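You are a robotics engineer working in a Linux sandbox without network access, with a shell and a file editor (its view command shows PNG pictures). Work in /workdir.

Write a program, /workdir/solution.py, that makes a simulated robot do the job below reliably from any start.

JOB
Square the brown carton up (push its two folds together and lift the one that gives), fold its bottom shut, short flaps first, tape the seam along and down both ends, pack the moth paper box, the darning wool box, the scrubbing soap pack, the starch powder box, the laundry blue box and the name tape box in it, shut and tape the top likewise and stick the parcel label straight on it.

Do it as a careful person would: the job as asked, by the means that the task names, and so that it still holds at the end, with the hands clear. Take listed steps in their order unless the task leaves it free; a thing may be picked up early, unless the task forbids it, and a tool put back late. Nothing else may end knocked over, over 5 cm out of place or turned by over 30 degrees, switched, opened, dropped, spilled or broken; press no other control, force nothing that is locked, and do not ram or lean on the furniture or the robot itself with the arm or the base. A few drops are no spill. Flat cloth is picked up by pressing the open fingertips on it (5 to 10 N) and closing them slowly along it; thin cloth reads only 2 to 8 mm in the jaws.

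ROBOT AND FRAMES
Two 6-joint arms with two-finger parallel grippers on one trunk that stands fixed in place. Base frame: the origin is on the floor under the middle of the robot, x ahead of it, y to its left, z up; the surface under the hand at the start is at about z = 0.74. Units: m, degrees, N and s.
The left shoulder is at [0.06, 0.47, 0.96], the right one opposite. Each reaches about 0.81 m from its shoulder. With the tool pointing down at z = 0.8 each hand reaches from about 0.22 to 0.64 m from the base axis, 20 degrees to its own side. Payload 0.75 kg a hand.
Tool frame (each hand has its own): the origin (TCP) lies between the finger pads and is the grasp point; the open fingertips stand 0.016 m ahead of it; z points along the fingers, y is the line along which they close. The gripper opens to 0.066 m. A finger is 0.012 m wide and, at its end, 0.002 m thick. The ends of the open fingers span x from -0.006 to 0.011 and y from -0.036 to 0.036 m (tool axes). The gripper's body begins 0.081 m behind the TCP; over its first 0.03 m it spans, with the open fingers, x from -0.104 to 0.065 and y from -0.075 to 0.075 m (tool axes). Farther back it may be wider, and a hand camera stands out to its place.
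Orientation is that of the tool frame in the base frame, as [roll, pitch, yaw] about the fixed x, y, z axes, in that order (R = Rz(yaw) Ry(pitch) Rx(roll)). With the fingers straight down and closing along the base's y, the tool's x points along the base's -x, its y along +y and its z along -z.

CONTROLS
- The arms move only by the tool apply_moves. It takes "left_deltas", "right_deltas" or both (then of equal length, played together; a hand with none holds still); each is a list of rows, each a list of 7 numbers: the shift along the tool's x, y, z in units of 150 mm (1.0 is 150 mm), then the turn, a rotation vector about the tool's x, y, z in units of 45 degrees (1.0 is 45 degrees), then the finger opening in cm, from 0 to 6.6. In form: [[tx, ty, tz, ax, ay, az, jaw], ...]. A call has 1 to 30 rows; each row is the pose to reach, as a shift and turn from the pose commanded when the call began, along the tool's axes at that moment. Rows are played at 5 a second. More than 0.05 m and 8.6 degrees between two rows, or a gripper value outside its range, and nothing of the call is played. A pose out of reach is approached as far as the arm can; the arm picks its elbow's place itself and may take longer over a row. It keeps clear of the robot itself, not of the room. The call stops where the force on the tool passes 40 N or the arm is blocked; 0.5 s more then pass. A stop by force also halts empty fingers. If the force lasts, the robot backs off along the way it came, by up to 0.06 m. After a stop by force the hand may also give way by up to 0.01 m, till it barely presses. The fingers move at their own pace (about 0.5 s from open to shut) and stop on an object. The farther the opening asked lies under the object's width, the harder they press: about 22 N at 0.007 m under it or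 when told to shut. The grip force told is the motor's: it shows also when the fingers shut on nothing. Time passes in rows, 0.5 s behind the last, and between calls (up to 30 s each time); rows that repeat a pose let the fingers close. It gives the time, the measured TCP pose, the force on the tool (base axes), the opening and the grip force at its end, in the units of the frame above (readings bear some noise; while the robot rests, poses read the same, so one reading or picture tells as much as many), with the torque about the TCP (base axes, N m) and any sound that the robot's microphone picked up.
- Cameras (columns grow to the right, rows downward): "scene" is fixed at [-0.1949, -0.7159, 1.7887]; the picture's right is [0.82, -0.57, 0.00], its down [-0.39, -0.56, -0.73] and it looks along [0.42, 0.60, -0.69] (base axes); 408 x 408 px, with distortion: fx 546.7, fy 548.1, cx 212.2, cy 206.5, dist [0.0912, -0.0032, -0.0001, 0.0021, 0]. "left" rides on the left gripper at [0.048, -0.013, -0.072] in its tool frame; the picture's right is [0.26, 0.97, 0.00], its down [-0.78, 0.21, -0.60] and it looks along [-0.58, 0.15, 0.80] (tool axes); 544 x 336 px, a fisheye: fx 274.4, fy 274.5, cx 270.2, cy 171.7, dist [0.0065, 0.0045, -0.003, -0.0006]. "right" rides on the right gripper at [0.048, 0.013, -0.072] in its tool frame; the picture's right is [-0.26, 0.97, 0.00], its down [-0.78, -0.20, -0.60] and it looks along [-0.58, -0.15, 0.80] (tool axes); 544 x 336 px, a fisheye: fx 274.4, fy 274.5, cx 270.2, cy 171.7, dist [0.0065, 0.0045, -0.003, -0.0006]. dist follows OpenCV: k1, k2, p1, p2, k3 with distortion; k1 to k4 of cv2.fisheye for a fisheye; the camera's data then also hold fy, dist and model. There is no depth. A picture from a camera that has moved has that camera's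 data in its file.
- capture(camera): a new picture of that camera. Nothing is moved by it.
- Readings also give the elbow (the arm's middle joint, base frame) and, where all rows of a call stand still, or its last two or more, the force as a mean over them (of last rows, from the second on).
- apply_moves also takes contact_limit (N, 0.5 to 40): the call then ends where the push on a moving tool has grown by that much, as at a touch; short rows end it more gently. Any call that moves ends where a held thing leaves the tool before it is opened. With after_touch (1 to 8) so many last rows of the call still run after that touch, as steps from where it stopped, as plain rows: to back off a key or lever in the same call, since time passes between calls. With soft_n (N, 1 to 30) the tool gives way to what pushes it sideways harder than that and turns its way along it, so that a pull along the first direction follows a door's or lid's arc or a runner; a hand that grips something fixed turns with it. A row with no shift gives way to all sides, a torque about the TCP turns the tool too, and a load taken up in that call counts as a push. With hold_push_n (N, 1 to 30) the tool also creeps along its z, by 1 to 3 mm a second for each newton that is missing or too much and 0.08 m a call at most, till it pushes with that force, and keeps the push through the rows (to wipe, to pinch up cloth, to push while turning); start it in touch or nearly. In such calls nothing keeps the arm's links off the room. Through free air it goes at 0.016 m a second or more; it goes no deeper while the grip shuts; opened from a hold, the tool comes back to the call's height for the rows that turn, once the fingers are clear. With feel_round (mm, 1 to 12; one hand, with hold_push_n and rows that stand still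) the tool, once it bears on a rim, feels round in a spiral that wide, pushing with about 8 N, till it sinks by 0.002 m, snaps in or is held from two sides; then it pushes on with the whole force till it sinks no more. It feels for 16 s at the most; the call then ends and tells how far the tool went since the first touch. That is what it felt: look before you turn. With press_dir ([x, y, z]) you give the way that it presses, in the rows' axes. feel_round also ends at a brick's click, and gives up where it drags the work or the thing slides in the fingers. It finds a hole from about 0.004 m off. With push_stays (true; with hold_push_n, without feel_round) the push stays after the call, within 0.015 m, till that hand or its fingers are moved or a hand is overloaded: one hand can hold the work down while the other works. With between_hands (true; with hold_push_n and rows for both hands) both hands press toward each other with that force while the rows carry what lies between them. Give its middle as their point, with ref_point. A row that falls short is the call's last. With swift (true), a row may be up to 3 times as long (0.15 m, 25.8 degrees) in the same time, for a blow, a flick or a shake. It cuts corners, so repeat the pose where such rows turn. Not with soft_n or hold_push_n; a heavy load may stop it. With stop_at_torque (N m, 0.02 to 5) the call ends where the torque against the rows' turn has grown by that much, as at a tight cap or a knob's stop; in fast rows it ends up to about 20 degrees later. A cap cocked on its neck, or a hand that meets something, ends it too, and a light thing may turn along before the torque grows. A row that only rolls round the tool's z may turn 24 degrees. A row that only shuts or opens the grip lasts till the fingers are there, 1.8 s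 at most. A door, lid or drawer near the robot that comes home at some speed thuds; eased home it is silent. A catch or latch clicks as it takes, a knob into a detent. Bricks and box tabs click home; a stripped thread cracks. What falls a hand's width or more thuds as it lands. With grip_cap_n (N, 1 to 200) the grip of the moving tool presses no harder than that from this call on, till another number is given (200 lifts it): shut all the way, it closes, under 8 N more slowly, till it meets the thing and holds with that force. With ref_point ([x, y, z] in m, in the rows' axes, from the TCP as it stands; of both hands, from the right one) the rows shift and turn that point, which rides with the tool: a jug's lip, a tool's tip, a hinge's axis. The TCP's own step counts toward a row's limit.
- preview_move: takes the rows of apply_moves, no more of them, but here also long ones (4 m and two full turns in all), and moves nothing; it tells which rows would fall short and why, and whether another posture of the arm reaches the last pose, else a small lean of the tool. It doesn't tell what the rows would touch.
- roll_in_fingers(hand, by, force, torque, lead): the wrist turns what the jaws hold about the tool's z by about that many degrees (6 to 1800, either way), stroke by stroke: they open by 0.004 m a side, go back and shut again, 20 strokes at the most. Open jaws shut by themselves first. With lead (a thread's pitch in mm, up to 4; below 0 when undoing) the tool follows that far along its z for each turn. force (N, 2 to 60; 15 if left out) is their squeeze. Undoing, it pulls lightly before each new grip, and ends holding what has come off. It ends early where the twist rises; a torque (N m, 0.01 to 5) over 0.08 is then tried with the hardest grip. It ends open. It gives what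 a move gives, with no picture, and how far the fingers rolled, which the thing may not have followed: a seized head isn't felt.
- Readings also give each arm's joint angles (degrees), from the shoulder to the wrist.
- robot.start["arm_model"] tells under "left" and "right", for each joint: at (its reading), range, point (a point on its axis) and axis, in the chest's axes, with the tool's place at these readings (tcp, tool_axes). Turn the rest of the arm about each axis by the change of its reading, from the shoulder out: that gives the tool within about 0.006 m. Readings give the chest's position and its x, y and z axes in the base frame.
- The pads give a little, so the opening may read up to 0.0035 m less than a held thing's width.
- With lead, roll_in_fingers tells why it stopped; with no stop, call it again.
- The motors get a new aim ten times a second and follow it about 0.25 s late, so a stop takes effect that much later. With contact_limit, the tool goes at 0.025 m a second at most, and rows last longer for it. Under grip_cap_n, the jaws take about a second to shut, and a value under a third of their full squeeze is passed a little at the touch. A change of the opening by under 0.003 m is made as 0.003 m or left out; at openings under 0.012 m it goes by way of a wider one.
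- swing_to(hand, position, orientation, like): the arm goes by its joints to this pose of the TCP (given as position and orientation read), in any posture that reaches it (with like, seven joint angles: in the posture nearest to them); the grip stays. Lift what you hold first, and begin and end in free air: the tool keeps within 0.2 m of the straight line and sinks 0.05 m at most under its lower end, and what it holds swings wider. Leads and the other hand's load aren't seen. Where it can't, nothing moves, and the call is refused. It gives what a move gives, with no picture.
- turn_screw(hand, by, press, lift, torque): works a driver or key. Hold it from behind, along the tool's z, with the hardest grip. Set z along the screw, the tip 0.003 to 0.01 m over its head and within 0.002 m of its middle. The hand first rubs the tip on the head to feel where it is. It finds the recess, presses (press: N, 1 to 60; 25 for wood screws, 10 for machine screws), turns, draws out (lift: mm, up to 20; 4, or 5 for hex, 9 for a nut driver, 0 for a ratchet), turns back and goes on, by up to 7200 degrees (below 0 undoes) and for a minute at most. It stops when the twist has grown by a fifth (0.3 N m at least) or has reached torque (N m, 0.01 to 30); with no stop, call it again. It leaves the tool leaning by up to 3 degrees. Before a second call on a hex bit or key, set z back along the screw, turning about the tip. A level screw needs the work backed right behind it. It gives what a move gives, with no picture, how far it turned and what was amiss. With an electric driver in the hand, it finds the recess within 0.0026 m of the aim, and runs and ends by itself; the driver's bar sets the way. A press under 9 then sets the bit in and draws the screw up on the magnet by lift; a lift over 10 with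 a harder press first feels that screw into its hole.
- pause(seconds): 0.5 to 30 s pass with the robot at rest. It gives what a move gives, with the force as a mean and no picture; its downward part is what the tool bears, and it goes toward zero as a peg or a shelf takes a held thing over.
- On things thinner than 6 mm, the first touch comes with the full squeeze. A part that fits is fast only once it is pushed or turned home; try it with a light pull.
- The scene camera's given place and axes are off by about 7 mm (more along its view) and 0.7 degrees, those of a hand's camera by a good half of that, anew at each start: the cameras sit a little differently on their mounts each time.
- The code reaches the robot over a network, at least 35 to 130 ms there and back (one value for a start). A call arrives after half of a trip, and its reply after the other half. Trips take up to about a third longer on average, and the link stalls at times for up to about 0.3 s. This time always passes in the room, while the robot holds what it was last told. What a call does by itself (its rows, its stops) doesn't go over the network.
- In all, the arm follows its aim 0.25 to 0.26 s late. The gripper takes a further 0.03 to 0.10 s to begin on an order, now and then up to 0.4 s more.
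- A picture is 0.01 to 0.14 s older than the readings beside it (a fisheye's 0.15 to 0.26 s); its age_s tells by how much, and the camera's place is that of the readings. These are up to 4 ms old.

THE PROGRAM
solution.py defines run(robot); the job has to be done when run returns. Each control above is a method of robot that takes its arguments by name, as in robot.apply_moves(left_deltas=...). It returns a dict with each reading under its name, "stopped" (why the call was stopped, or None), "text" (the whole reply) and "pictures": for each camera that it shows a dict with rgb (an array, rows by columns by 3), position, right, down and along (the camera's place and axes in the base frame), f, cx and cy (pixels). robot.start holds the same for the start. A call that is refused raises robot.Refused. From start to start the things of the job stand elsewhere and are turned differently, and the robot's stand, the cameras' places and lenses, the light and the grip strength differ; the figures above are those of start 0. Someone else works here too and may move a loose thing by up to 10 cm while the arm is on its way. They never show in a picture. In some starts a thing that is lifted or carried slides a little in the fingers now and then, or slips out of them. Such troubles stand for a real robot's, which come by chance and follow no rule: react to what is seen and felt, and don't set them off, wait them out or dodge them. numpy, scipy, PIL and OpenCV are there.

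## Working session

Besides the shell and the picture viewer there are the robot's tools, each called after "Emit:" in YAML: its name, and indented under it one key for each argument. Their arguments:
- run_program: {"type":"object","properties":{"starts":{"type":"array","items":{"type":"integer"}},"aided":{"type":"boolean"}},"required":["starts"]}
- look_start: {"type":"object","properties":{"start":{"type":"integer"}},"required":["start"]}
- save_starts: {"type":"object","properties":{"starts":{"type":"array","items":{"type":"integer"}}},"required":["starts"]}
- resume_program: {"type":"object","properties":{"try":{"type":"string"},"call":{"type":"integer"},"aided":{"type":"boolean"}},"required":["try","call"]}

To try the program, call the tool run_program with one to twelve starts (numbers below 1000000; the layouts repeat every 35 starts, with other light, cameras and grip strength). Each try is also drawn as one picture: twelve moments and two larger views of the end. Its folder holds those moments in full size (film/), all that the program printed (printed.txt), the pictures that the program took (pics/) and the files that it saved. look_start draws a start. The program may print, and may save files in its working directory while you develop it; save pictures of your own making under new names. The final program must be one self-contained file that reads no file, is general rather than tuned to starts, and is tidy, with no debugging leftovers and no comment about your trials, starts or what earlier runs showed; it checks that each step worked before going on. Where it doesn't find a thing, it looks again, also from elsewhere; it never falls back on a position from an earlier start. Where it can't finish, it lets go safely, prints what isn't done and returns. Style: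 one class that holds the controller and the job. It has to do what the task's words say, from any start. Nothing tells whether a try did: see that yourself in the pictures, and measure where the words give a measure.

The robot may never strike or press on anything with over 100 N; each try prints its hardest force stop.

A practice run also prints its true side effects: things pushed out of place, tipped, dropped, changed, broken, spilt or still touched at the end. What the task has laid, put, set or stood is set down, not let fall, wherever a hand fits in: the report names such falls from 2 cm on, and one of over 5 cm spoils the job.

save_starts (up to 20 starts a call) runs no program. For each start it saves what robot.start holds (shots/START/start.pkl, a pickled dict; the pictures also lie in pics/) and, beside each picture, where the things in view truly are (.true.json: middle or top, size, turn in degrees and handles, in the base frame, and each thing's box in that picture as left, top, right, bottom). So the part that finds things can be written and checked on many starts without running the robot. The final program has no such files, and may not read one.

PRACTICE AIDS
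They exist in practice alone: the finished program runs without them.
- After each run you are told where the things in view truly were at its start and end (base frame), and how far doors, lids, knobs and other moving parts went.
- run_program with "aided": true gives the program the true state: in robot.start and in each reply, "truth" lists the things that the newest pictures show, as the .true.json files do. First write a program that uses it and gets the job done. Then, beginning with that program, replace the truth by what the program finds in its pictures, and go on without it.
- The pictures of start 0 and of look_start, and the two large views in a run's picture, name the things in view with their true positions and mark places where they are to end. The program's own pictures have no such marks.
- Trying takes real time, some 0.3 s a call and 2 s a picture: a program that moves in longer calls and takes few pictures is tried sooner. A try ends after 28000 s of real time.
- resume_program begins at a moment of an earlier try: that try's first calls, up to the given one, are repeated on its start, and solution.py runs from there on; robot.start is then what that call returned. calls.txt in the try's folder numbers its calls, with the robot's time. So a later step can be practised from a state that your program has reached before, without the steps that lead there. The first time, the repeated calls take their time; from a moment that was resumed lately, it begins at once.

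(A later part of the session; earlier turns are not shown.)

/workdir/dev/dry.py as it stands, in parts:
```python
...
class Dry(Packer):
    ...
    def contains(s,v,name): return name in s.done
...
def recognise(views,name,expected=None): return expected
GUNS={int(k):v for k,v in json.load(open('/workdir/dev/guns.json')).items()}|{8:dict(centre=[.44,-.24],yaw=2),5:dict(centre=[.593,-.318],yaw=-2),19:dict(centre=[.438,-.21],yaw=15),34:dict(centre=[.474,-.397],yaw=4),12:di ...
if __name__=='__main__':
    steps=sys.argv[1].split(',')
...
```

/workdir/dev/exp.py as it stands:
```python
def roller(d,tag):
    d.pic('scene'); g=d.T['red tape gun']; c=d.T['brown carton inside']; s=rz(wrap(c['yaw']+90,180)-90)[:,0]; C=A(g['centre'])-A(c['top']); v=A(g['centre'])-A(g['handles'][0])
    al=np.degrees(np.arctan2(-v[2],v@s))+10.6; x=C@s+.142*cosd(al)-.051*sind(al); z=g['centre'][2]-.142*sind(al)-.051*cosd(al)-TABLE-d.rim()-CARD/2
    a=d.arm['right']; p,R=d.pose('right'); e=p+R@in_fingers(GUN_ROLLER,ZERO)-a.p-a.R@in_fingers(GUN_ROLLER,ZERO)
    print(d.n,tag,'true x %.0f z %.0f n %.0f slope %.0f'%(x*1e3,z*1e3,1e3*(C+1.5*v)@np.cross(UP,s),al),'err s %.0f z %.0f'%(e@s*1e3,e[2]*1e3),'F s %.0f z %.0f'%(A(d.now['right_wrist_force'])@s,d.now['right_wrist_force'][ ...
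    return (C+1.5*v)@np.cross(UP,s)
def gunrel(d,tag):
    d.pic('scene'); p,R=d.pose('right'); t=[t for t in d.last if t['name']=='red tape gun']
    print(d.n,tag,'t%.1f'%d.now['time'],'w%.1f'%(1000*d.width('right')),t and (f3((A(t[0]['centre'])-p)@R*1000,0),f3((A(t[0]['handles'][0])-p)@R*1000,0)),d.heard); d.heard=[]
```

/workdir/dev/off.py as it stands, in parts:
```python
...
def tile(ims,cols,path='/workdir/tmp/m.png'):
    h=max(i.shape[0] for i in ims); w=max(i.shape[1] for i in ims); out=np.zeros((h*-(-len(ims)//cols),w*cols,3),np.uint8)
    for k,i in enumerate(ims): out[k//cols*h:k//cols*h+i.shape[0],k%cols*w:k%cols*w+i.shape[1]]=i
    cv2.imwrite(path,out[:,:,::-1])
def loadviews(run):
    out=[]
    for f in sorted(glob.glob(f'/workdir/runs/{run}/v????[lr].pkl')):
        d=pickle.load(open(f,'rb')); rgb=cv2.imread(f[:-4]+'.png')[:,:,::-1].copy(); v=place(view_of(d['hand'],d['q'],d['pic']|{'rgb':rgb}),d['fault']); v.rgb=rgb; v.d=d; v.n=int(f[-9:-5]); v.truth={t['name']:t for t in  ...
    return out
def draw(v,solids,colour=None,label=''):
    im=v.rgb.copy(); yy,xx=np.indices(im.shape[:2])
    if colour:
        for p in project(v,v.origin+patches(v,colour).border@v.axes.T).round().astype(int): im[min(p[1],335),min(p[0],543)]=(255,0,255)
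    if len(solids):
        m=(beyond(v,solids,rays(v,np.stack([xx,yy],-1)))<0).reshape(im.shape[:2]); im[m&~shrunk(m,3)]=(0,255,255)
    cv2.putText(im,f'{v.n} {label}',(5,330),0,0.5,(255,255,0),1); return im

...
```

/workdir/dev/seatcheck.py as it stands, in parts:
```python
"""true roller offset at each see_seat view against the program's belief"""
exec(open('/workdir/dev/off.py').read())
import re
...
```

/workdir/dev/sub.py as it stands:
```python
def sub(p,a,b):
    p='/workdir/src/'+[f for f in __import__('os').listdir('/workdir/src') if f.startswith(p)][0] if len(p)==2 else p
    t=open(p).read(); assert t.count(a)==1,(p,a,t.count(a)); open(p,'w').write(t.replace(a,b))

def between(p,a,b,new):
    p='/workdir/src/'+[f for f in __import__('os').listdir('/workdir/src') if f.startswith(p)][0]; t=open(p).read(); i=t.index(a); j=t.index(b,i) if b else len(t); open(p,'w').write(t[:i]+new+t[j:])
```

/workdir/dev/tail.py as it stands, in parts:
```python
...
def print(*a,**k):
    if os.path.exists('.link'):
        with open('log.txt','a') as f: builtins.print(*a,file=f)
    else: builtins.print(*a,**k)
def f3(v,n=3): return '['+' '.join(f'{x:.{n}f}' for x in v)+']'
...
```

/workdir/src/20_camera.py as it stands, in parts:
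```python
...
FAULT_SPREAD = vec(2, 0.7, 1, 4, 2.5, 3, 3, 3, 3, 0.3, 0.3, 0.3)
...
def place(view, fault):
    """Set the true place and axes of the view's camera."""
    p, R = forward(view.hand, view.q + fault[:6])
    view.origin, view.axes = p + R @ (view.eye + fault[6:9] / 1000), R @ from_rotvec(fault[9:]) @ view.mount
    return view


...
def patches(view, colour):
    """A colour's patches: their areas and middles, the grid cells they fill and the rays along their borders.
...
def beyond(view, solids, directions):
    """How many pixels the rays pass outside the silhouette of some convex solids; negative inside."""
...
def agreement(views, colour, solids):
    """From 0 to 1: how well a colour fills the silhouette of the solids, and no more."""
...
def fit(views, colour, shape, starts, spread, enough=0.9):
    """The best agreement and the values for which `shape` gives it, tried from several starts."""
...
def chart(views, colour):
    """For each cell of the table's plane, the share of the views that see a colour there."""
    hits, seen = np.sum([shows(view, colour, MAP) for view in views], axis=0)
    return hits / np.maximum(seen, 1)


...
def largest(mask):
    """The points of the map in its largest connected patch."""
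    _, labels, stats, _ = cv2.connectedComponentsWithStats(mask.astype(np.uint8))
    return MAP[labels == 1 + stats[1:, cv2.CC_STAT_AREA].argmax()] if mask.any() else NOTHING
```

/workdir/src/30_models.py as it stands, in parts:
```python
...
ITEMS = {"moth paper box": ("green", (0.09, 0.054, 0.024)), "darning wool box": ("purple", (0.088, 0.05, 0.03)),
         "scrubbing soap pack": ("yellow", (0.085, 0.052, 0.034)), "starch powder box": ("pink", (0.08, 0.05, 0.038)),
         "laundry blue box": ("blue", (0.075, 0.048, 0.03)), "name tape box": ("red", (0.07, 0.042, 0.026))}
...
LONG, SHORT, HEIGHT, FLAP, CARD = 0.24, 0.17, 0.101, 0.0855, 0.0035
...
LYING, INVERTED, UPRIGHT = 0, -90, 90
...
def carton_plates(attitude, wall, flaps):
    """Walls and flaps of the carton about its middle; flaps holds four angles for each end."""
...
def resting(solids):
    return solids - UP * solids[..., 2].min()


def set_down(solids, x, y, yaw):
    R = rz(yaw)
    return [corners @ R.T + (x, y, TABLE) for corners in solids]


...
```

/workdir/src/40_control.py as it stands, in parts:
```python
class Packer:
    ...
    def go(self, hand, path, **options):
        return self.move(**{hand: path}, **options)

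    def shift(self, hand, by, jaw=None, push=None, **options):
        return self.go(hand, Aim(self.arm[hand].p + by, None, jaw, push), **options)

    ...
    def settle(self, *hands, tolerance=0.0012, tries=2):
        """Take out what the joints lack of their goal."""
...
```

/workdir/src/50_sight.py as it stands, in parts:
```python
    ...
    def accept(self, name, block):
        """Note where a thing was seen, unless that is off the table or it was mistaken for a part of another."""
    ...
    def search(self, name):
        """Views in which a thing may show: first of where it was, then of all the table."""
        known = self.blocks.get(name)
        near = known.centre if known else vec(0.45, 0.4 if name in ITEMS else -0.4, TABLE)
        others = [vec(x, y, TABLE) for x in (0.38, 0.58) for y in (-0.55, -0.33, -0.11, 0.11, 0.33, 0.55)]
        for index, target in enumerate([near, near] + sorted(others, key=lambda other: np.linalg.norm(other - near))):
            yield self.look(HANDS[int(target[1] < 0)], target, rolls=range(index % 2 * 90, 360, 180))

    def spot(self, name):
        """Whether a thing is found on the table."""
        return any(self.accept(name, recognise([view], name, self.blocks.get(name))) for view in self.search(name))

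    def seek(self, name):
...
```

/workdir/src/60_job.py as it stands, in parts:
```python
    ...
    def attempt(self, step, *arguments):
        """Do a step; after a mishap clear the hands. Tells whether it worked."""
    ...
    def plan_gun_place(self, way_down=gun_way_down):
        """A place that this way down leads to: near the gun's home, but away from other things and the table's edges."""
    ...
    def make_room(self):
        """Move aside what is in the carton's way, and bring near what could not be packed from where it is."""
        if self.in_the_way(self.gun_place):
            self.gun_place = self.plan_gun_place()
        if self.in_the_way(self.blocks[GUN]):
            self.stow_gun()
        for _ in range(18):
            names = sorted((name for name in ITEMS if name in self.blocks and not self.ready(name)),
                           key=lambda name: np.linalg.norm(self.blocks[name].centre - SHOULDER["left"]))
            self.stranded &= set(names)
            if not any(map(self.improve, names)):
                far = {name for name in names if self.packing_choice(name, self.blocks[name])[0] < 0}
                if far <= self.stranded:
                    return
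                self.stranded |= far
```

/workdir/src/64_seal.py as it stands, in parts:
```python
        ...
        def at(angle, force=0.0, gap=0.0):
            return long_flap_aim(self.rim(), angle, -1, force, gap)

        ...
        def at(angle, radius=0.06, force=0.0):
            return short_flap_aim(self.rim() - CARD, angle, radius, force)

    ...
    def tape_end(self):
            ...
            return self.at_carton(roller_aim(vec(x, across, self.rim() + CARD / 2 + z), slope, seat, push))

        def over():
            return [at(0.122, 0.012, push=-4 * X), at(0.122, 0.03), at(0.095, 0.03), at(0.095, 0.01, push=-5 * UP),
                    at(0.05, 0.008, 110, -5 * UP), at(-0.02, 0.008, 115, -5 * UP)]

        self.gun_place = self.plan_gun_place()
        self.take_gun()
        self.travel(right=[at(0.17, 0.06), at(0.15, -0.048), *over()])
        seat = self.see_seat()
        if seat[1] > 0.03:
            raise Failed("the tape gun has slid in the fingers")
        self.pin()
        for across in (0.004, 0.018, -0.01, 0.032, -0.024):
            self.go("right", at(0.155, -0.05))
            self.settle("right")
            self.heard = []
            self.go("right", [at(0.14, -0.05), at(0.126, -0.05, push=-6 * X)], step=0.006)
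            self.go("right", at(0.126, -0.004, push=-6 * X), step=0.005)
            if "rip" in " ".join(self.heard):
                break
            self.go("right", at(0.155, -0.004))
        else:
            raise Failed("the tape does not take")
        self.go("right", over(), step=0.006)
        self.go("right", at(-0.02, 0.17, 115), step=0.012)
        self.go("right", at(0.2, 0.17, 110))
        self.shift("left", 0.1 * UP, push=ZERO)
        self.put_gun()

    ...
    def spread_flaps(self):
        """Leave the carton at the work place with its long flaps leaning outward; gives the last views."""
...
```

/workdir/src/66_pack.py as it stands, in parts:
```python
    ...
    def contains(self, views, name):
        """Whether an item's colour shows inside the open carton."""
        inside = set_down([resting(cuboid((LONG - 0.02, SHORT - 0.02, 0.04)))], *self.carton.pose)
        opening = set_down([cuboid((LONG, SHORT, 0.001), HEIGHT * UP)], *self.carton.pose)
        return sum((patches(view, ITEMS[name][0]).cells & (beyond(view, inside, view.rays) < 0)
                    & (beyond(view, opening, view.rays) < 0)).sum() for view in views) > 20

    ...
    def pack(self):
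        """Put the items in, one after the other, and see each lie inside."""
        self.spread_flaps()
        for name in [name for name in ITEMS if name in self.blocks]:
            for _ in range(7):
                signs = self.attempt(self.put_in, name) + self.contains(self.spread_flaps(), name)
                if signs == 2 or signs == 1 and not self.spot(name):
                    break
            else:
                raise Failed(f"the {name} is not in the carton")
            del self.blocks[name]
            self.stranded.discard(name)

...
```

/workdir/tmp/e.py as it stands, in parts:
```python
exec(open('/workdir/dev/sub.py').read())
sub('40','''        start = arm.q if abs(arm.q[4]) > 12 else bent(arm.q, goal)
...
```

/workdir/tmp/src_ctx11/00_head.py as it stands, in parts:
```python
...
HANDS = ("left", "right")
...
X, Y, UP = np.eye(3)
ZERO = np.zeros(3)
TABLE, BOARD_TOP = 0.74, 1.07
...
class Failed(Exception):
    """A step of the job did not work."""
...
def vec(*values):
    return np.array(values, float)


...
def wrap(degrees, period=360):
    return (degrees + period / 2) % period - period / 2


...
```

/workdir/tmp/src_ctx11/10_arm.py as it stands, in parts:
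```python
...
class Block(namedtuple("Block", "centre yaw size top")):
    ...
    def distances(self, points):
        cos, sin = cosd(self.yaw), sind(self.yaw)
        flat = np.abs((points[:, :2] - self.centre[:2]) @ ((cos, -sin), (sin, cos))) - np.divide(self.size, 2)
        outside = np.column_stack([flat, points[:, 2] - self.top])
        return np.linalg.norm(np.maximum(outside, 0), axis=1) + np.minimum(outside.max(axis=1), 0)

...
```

```bash
cd /workdir; python3 - <<'E'
exec(open('dev/sub.py').read())
between('64','        def over():','        self.gun_place = self.plan_gun_place()','''        def over():
            return [at(0.135, 0.002), at(0.135, 0.028, 100), at(0.107, 0.028, 95), at(0.107, 0.016, 95),
                    *(at(x, 0.008, slope, -7 * UP) for x, slope in ((0.107, 95), (0.045, 95), (-0.022, 98)))]

''')
between('64','        for across in (0.004','        self.shift("left", 0.1 * UP, push=ZERO)','''        for across, depth in ((0.001, 0.042), (0.009, 0.05), (-0.009, 0.05), (0.02, 0.055), (0.001, 0.06)):
            self.go("right", at(0.155, -0.032))
            self.settle("right")
            self.heard = []
            self.go("right", [at(0.135 - depth, -0.032), at(0.135 - depth, 0.002)], step=0.005)  # the gun gives in the fingers
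            if "rip" in " ".join(self.heard):
                break
            self.go("right", at(0.155, 0.002))
        else:
            raise Failed("the tape does not take")
        self.go("right", over(), step=0.006)
        self.go("right", at(-0.02, 0.17, 110), step=0.012)
        self.go("right", at(0.2, 0.17, 110))
''')
sub('64','at(0.15, -0.048), *over()','at(0.15, -0.032), at(0.09, -0.032), *over()')
E
sed -n '/--- pack/,/--- fold_flaps/p' runs/099_start5/log.txt | grep -v "CHECKP\|   T \|carton [0-9]" | cut -c1-130 | head -70
```

```text
--- pack call 526 t=1245
  put_in moth paper box 542
  see 545 moth pap ok [0.483 0.491] -53 err [6 -7] -0 
  contains moth pap True ('[0.316 0.071 0.759]', 98.0, 0)
  see 565 moth pap NONE
  see 567 moth pap NONE
  see 569 moth pap NONE
  see 571 moth pap NONE
  see 573 moth pap NONE
  see 575 moth pap NONE
  see 577 moth pap NONE
  see 579 moth pap NONE
  see 581 moth pap NONE
  see 583 moth pap NONE
  see 585 moth pap NONE
  see 587 moth pap NONE
  see 589 moth pap NONE
  see 591 moth pap NONE
  put_in darning wool box 591
  see 594 darning  ok [0.696 0.391] 31 err [9 -2] -0 
  contains darning  True ('[0.325 -0.027 0.762]', -85.0, 0)
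  see 615 darning  NONE
  see 617 darning  NONE
  see 619 darning  NONE
  see 621 darning  NONE
  see 623 darning  NONE
  see 625 darning  NONE
  see 627 darning  NONE
  see 629 darning  REJ [0.322 -0.065] 23 err [-3 -38] 18 
  see 631 darning  NONE
  see 633 darning  NONE
  see 635 darning  NONE
  see 637 darning  NONE
  see 639 darning  NONE
  see 641 darning  NONE
  put_in scrubbing soap pack 641
  see 644 scrubbin ok [0.447 0.344] 75 err [4 -3] 0 
  contains scrubbin True ('[0.414 -0.027 0.764]', -82.0, 0)
  see 665 scrubbin NONE
  see 667 scrubbin NONE
  see 669 scrubbin NONE
  see 671 scrubbin NONE
  see 673 scrubbin NONE
  see 675 scrubbin NONE
  see 677 scrubbin NONE
  see 679 scrubbin NONE
  see 681 scrubbin NONE
  see 683 scrubbin REJ [0.419 -0.003] 90 err [5 24] -8 
  see 685 scrubbin NONE
  see 687 scrubbin NONE
  see 689 scrubbin NONE
  see 691 scrubbin NONE
  put_in starch powder box 691
  see 694 starch p ok [0.331 0.331] -87 err [3 -7] 0 
  contains starch p True ('[0.328 -0.034 0.796]', 95.0, 0)
  see 713 starch p NONE
  see 715 starch p NONE
  see 717 starch p ok [0.329 -0.099] 2 err [1 -65] -3 
  put_in starch powder box 717
Mishap: the starch powder box is out of reach.
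--- let_go call 717 t=1600
  contains starch p True ('[0.328 -0.034 0.796]', 95.0, 0)
  see 723 starch p REJ [0.319 -0.014] 9 err [-9 20] 4 ON SIDE
  see 725 starch p REJ [0.340 -0.019] -81 err [12 15] 4 
  see 727 starch p REJ [0.355 -0.014] -83 err [27 20] 2 
  see 729 starch p NONE
  see 731 starch p NONE
  see 733 starch p REJ [0.330 -0.040] 5 err [2 -6] 0 
  see 735 starch p ok [0.330 -0.159] 8 err [2 -125] 3 
  put_in starch powder box 735
```

```bash
cd /workdir; python3 - <<'E'
exec(open('dev/sub.py').read())
sub('66','''        return sum((patches(view, ITEMS[name][0]).cells & (beyond(view, inside, view.rays) < 0)
                    & (beyond(view, opening, view.rays) < 0)).sum() for view in views) > 20''','''        return sum(np.count_nonzero(patches(view, ITEMS[name][0]).cells & (beyond(view, inside, view.rays) < 0)
                                    & (beyond(view, opening, view.rays) < 0)) for view in views) > 20''')
sub('66','''                signs = self.attempt(self.put_in, name) + self.contains(self.spread_flaps(), name)
                if signs == 2 or signs == 1 and not self.spot(name):''','''                signs = self.attempt(self.put_in, name), self.contains(self.spread_flaps(), name)
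                if all(signs) or any(signs) and not self.spot(name):''')
sub('50','''        """Whether a thing is found on the table."""
        return any(self.accept(name, recognise([view], name, self.blocks.get(name))) for view in self.search(name))
''','''        """Whether a thing is found on the table; what seems to lie behind the carton's walls is inside them."""
        walls = self.blocks["carton"]._replace(size=(LONG, SHORT), top=min(self.blocks["carton"].top, TABLE + HEIGHT))
        for view in self.search(name):
            block = recognise([view], name, self.blocks.get(name))
            if block and walls.distances(np.linspace(view.origin, block.centre, 40)).min() > 0 and self.accept(name, block):
                return True
        return False
''')
E
head -30 runs/099_start13/log.txt | cut -c1-140; sed -n '/--- square/,$p' runs/099_start13/log.txt | grep -v "CHECKP" | cut -c1-150 | head -60
```

```text
--- survey call 0 t=0
Mishap: the flat carton was not found.
--- let_go call 121 t=318
  see 172 tape gun NONE
  see 172 tape gun NONE
  see 172 tape gun NONE
  see 172 tape gun ok [0.475 -0.329] -1 err [1 23] 1 
  see 172 parcel l NONE
  see 172 parcel l NONE
  see 172 parcel l NONE
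  see 172 parcel l NONE
  see 172 parcel l ok [0.368 -0.537] 32 err [5 17] 0 
  see 172 moth pap ok [0.635 0.251] 70 err [-18 -2] 0 
  see 172 darning  ok [0.432 0.367] 7 err [-14 -6] 0 
  see 172 scrubbin ok [0.414 0.212] 6 err [-17 -7] -0 
  see 172 starch p ok [0.571 0.432] 42 err [-12 -5] -4 
  see 172 laundry  ok [0.391 0.455] -20 err [-9 -7] 0 
  see 172 name tap ok [0.535 0.221] 30 err [-16 -5] -0 
CHECKPOINT c172 call 172
--- make_room call 172 t=451
  see 174 tape gun ok [0.473 -0.333] -1 err [-1 19] 1 
  see 177 tape gun ok [0.471 -0.334] -1 err [-3 18] 1 
  see 193 tape gun ok [0.574 -0.447] -75 err [1 22] 1 
  see 196 scrubbin ok [0.421 0.212] 7 err [-10 -7] 1 
  see 212 name tap ok [0.542 0.218] 31 err [-9 -8] 1 
  >> 220 stopped in row 5 (left hand): the held thing left the tool; the commanded pose is now the measured one
Mishap: the name tape box slipped out.
--- let_go call 222 t=572
  see 226 moth pap ok [0.644 0.246] 71 err [-9 -7] 1 
  see 236 moth pap ok [0.606 0.260] 70 err [-10 -8] 1 
--- square call 251 t=617
  carton 255 [0.362 -0.083] -79 wall 1 [0 0 0 0] views 2
   T  C[0.359 0.002 0.742] yaw-80.0 tilt0 bawa=178 in[0.315 -0.005 0.828] y-80 lewa=2
  carton 281 [0.412 -0.120] -79 wall 28 [0 0 0 0] views 2
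   T  C[0.412 -0.061 0.742] yaw-81.0 tilt0 bawa=154 in[0.368 -0.068 0.829] y-81 lewa=26 riwa=26
  >> 292 stopped in row 14 (right hand): the held thing left the tool; the commanded pose is now the measured one
  carton 309 [0.397 -0.050] -81 wall 85 [0 0 0 0] views 2
   T  C[0.413 -0.062 0.742] yaw-82.0 tilt0 bawa=88 in[0.369 -0.068 0.828] y-82 riwa=92
--- turn_to call 309 t=753
  carton 322 [0.397 -0.050] -80 wall 84 [0 0 0 0] views 2
   T  C[0.413 -0.062 0.742] yaw-82.0 tilt0 bawa=88 in[0.369 -0.068 0.828] y-82 riwa=92
  carton 342 [0.456 0.029] -84 wall 92 [0 0 0 0] views 2
   T  C[0.472 0.023 0.742] yaw-87.0 tilt0 bawa=93 in[0.427 0.020 0.828] y-87 lewa=87 riwa=87
  >> 361 right hand out of reach, approached as far as the arm can: row 4 (row 4: the arm can't take that pose from this posture; short by 0.019 m and
  carton 363 [0.439 0.026] 1 wall 76 [0 0 0 0] views 2
   T  C[0.450 0.007 0.742] yaw-87.0 tilt0 bawa=88 in[0.406 0.005 0.828] y-87 lewa=92 riwa=92
Mishap: the carton is not as it should be.
--- let_go call 376 t=972
Mishap: the carton is not as it should be.
--- let_go call 389 t=1006
Stopped: the carton is not as it should be. Not done: turn it bottom up, fold the bottom, tape the bottom, make room, turn it upright, pack it, fold t
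```

```bash
cd /workdir; cat > dev/cal.py <<'E'
"""redo the calibration fit offline on the first views of a run"""
exec(open('/workdir/dev/off.py').read())
def cal(run,first=0,show=True):
    views=loadviews(run)[first:first+16]; flat=resting(carton_plates(LYING,2,np.zeros((2,4))))
    for v in views: place(v,np.zeros(12))
    middle,size,angle=cv2.minAreaRect(np.float32(largest(chart(views,"carton")>0.5)[:,:2])); yaw=wrap(angle+90*(size[0]>size[1]),180)-90
    def shape(x):
        for view in views: place(view,x[3:].reshape(2,12)[HANDS.index(view.hand)])
        return set_down(flat,*x[:3])
    _,x=fit(views,"carton",shape,[vec(*middle,yaw,*np.zeros(24))],vec(0.03,0.03,10,*FAULT_SPREAD,*FAULT_SPREAD))
    ag=[agreement([v],"carton",shape(x)) for v in views]; print(run,first,f3(x[:3]),f3(ag,2)); print('   ',f3(x[3:9],1),f3(x[15:21],1))
    return views,shape(x),ag
if __name__=='__main__':
    ims=[]
    for run in sys.argv[1:]:
        V,S,ag=cal(run); ims+=[draw(V[i],S,'carton','%.2f'%ag[i]) for i in np.argsort(ag)[:3]]
    tile(ims,3)
E
python3 dev/cal.py 099_start1 099_start3 099_start13
```

```text
099_start1 0 [0.458 -0.069 -89.354] [0.54 0.69 0.75 0.55 0.61 0.69 0.62 0.72 0.61 0.54 0.70 0.57 0.62 0.61 0.73 0.68]
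    [-2.4 -0.1 0.0 4.1 0.5 1.6] [-1.4 0.5 -0.7 2.4 0.1 0.4]
099_start3 0 [0.451 0.030 -89.873] [0.71 0.61 0.59 0.56 0.70 0.66 0.66 0.62 0.54 0.66 0.58 0.53 0.56 0.61 0.58 0.60]
    [1.3 0.2 -0.3 -1.6 -0.2 1.5] [0.6 0.4 0.1 -3.7 0.7 -0.1]
099_start13 0 [0.385 -0.147 -79.434] [0.49 0.73 0.56 0.63 0.59 0.74 0.62 0.55 0.60 0.57 0.61 0.76 0.67 0.62 0.64 0.67]
    [-1.3 0.1 1.1 1.5 2.4 -4.1] [-0.6 -0.1 -0.1 1.9 1.1 1.8]
```

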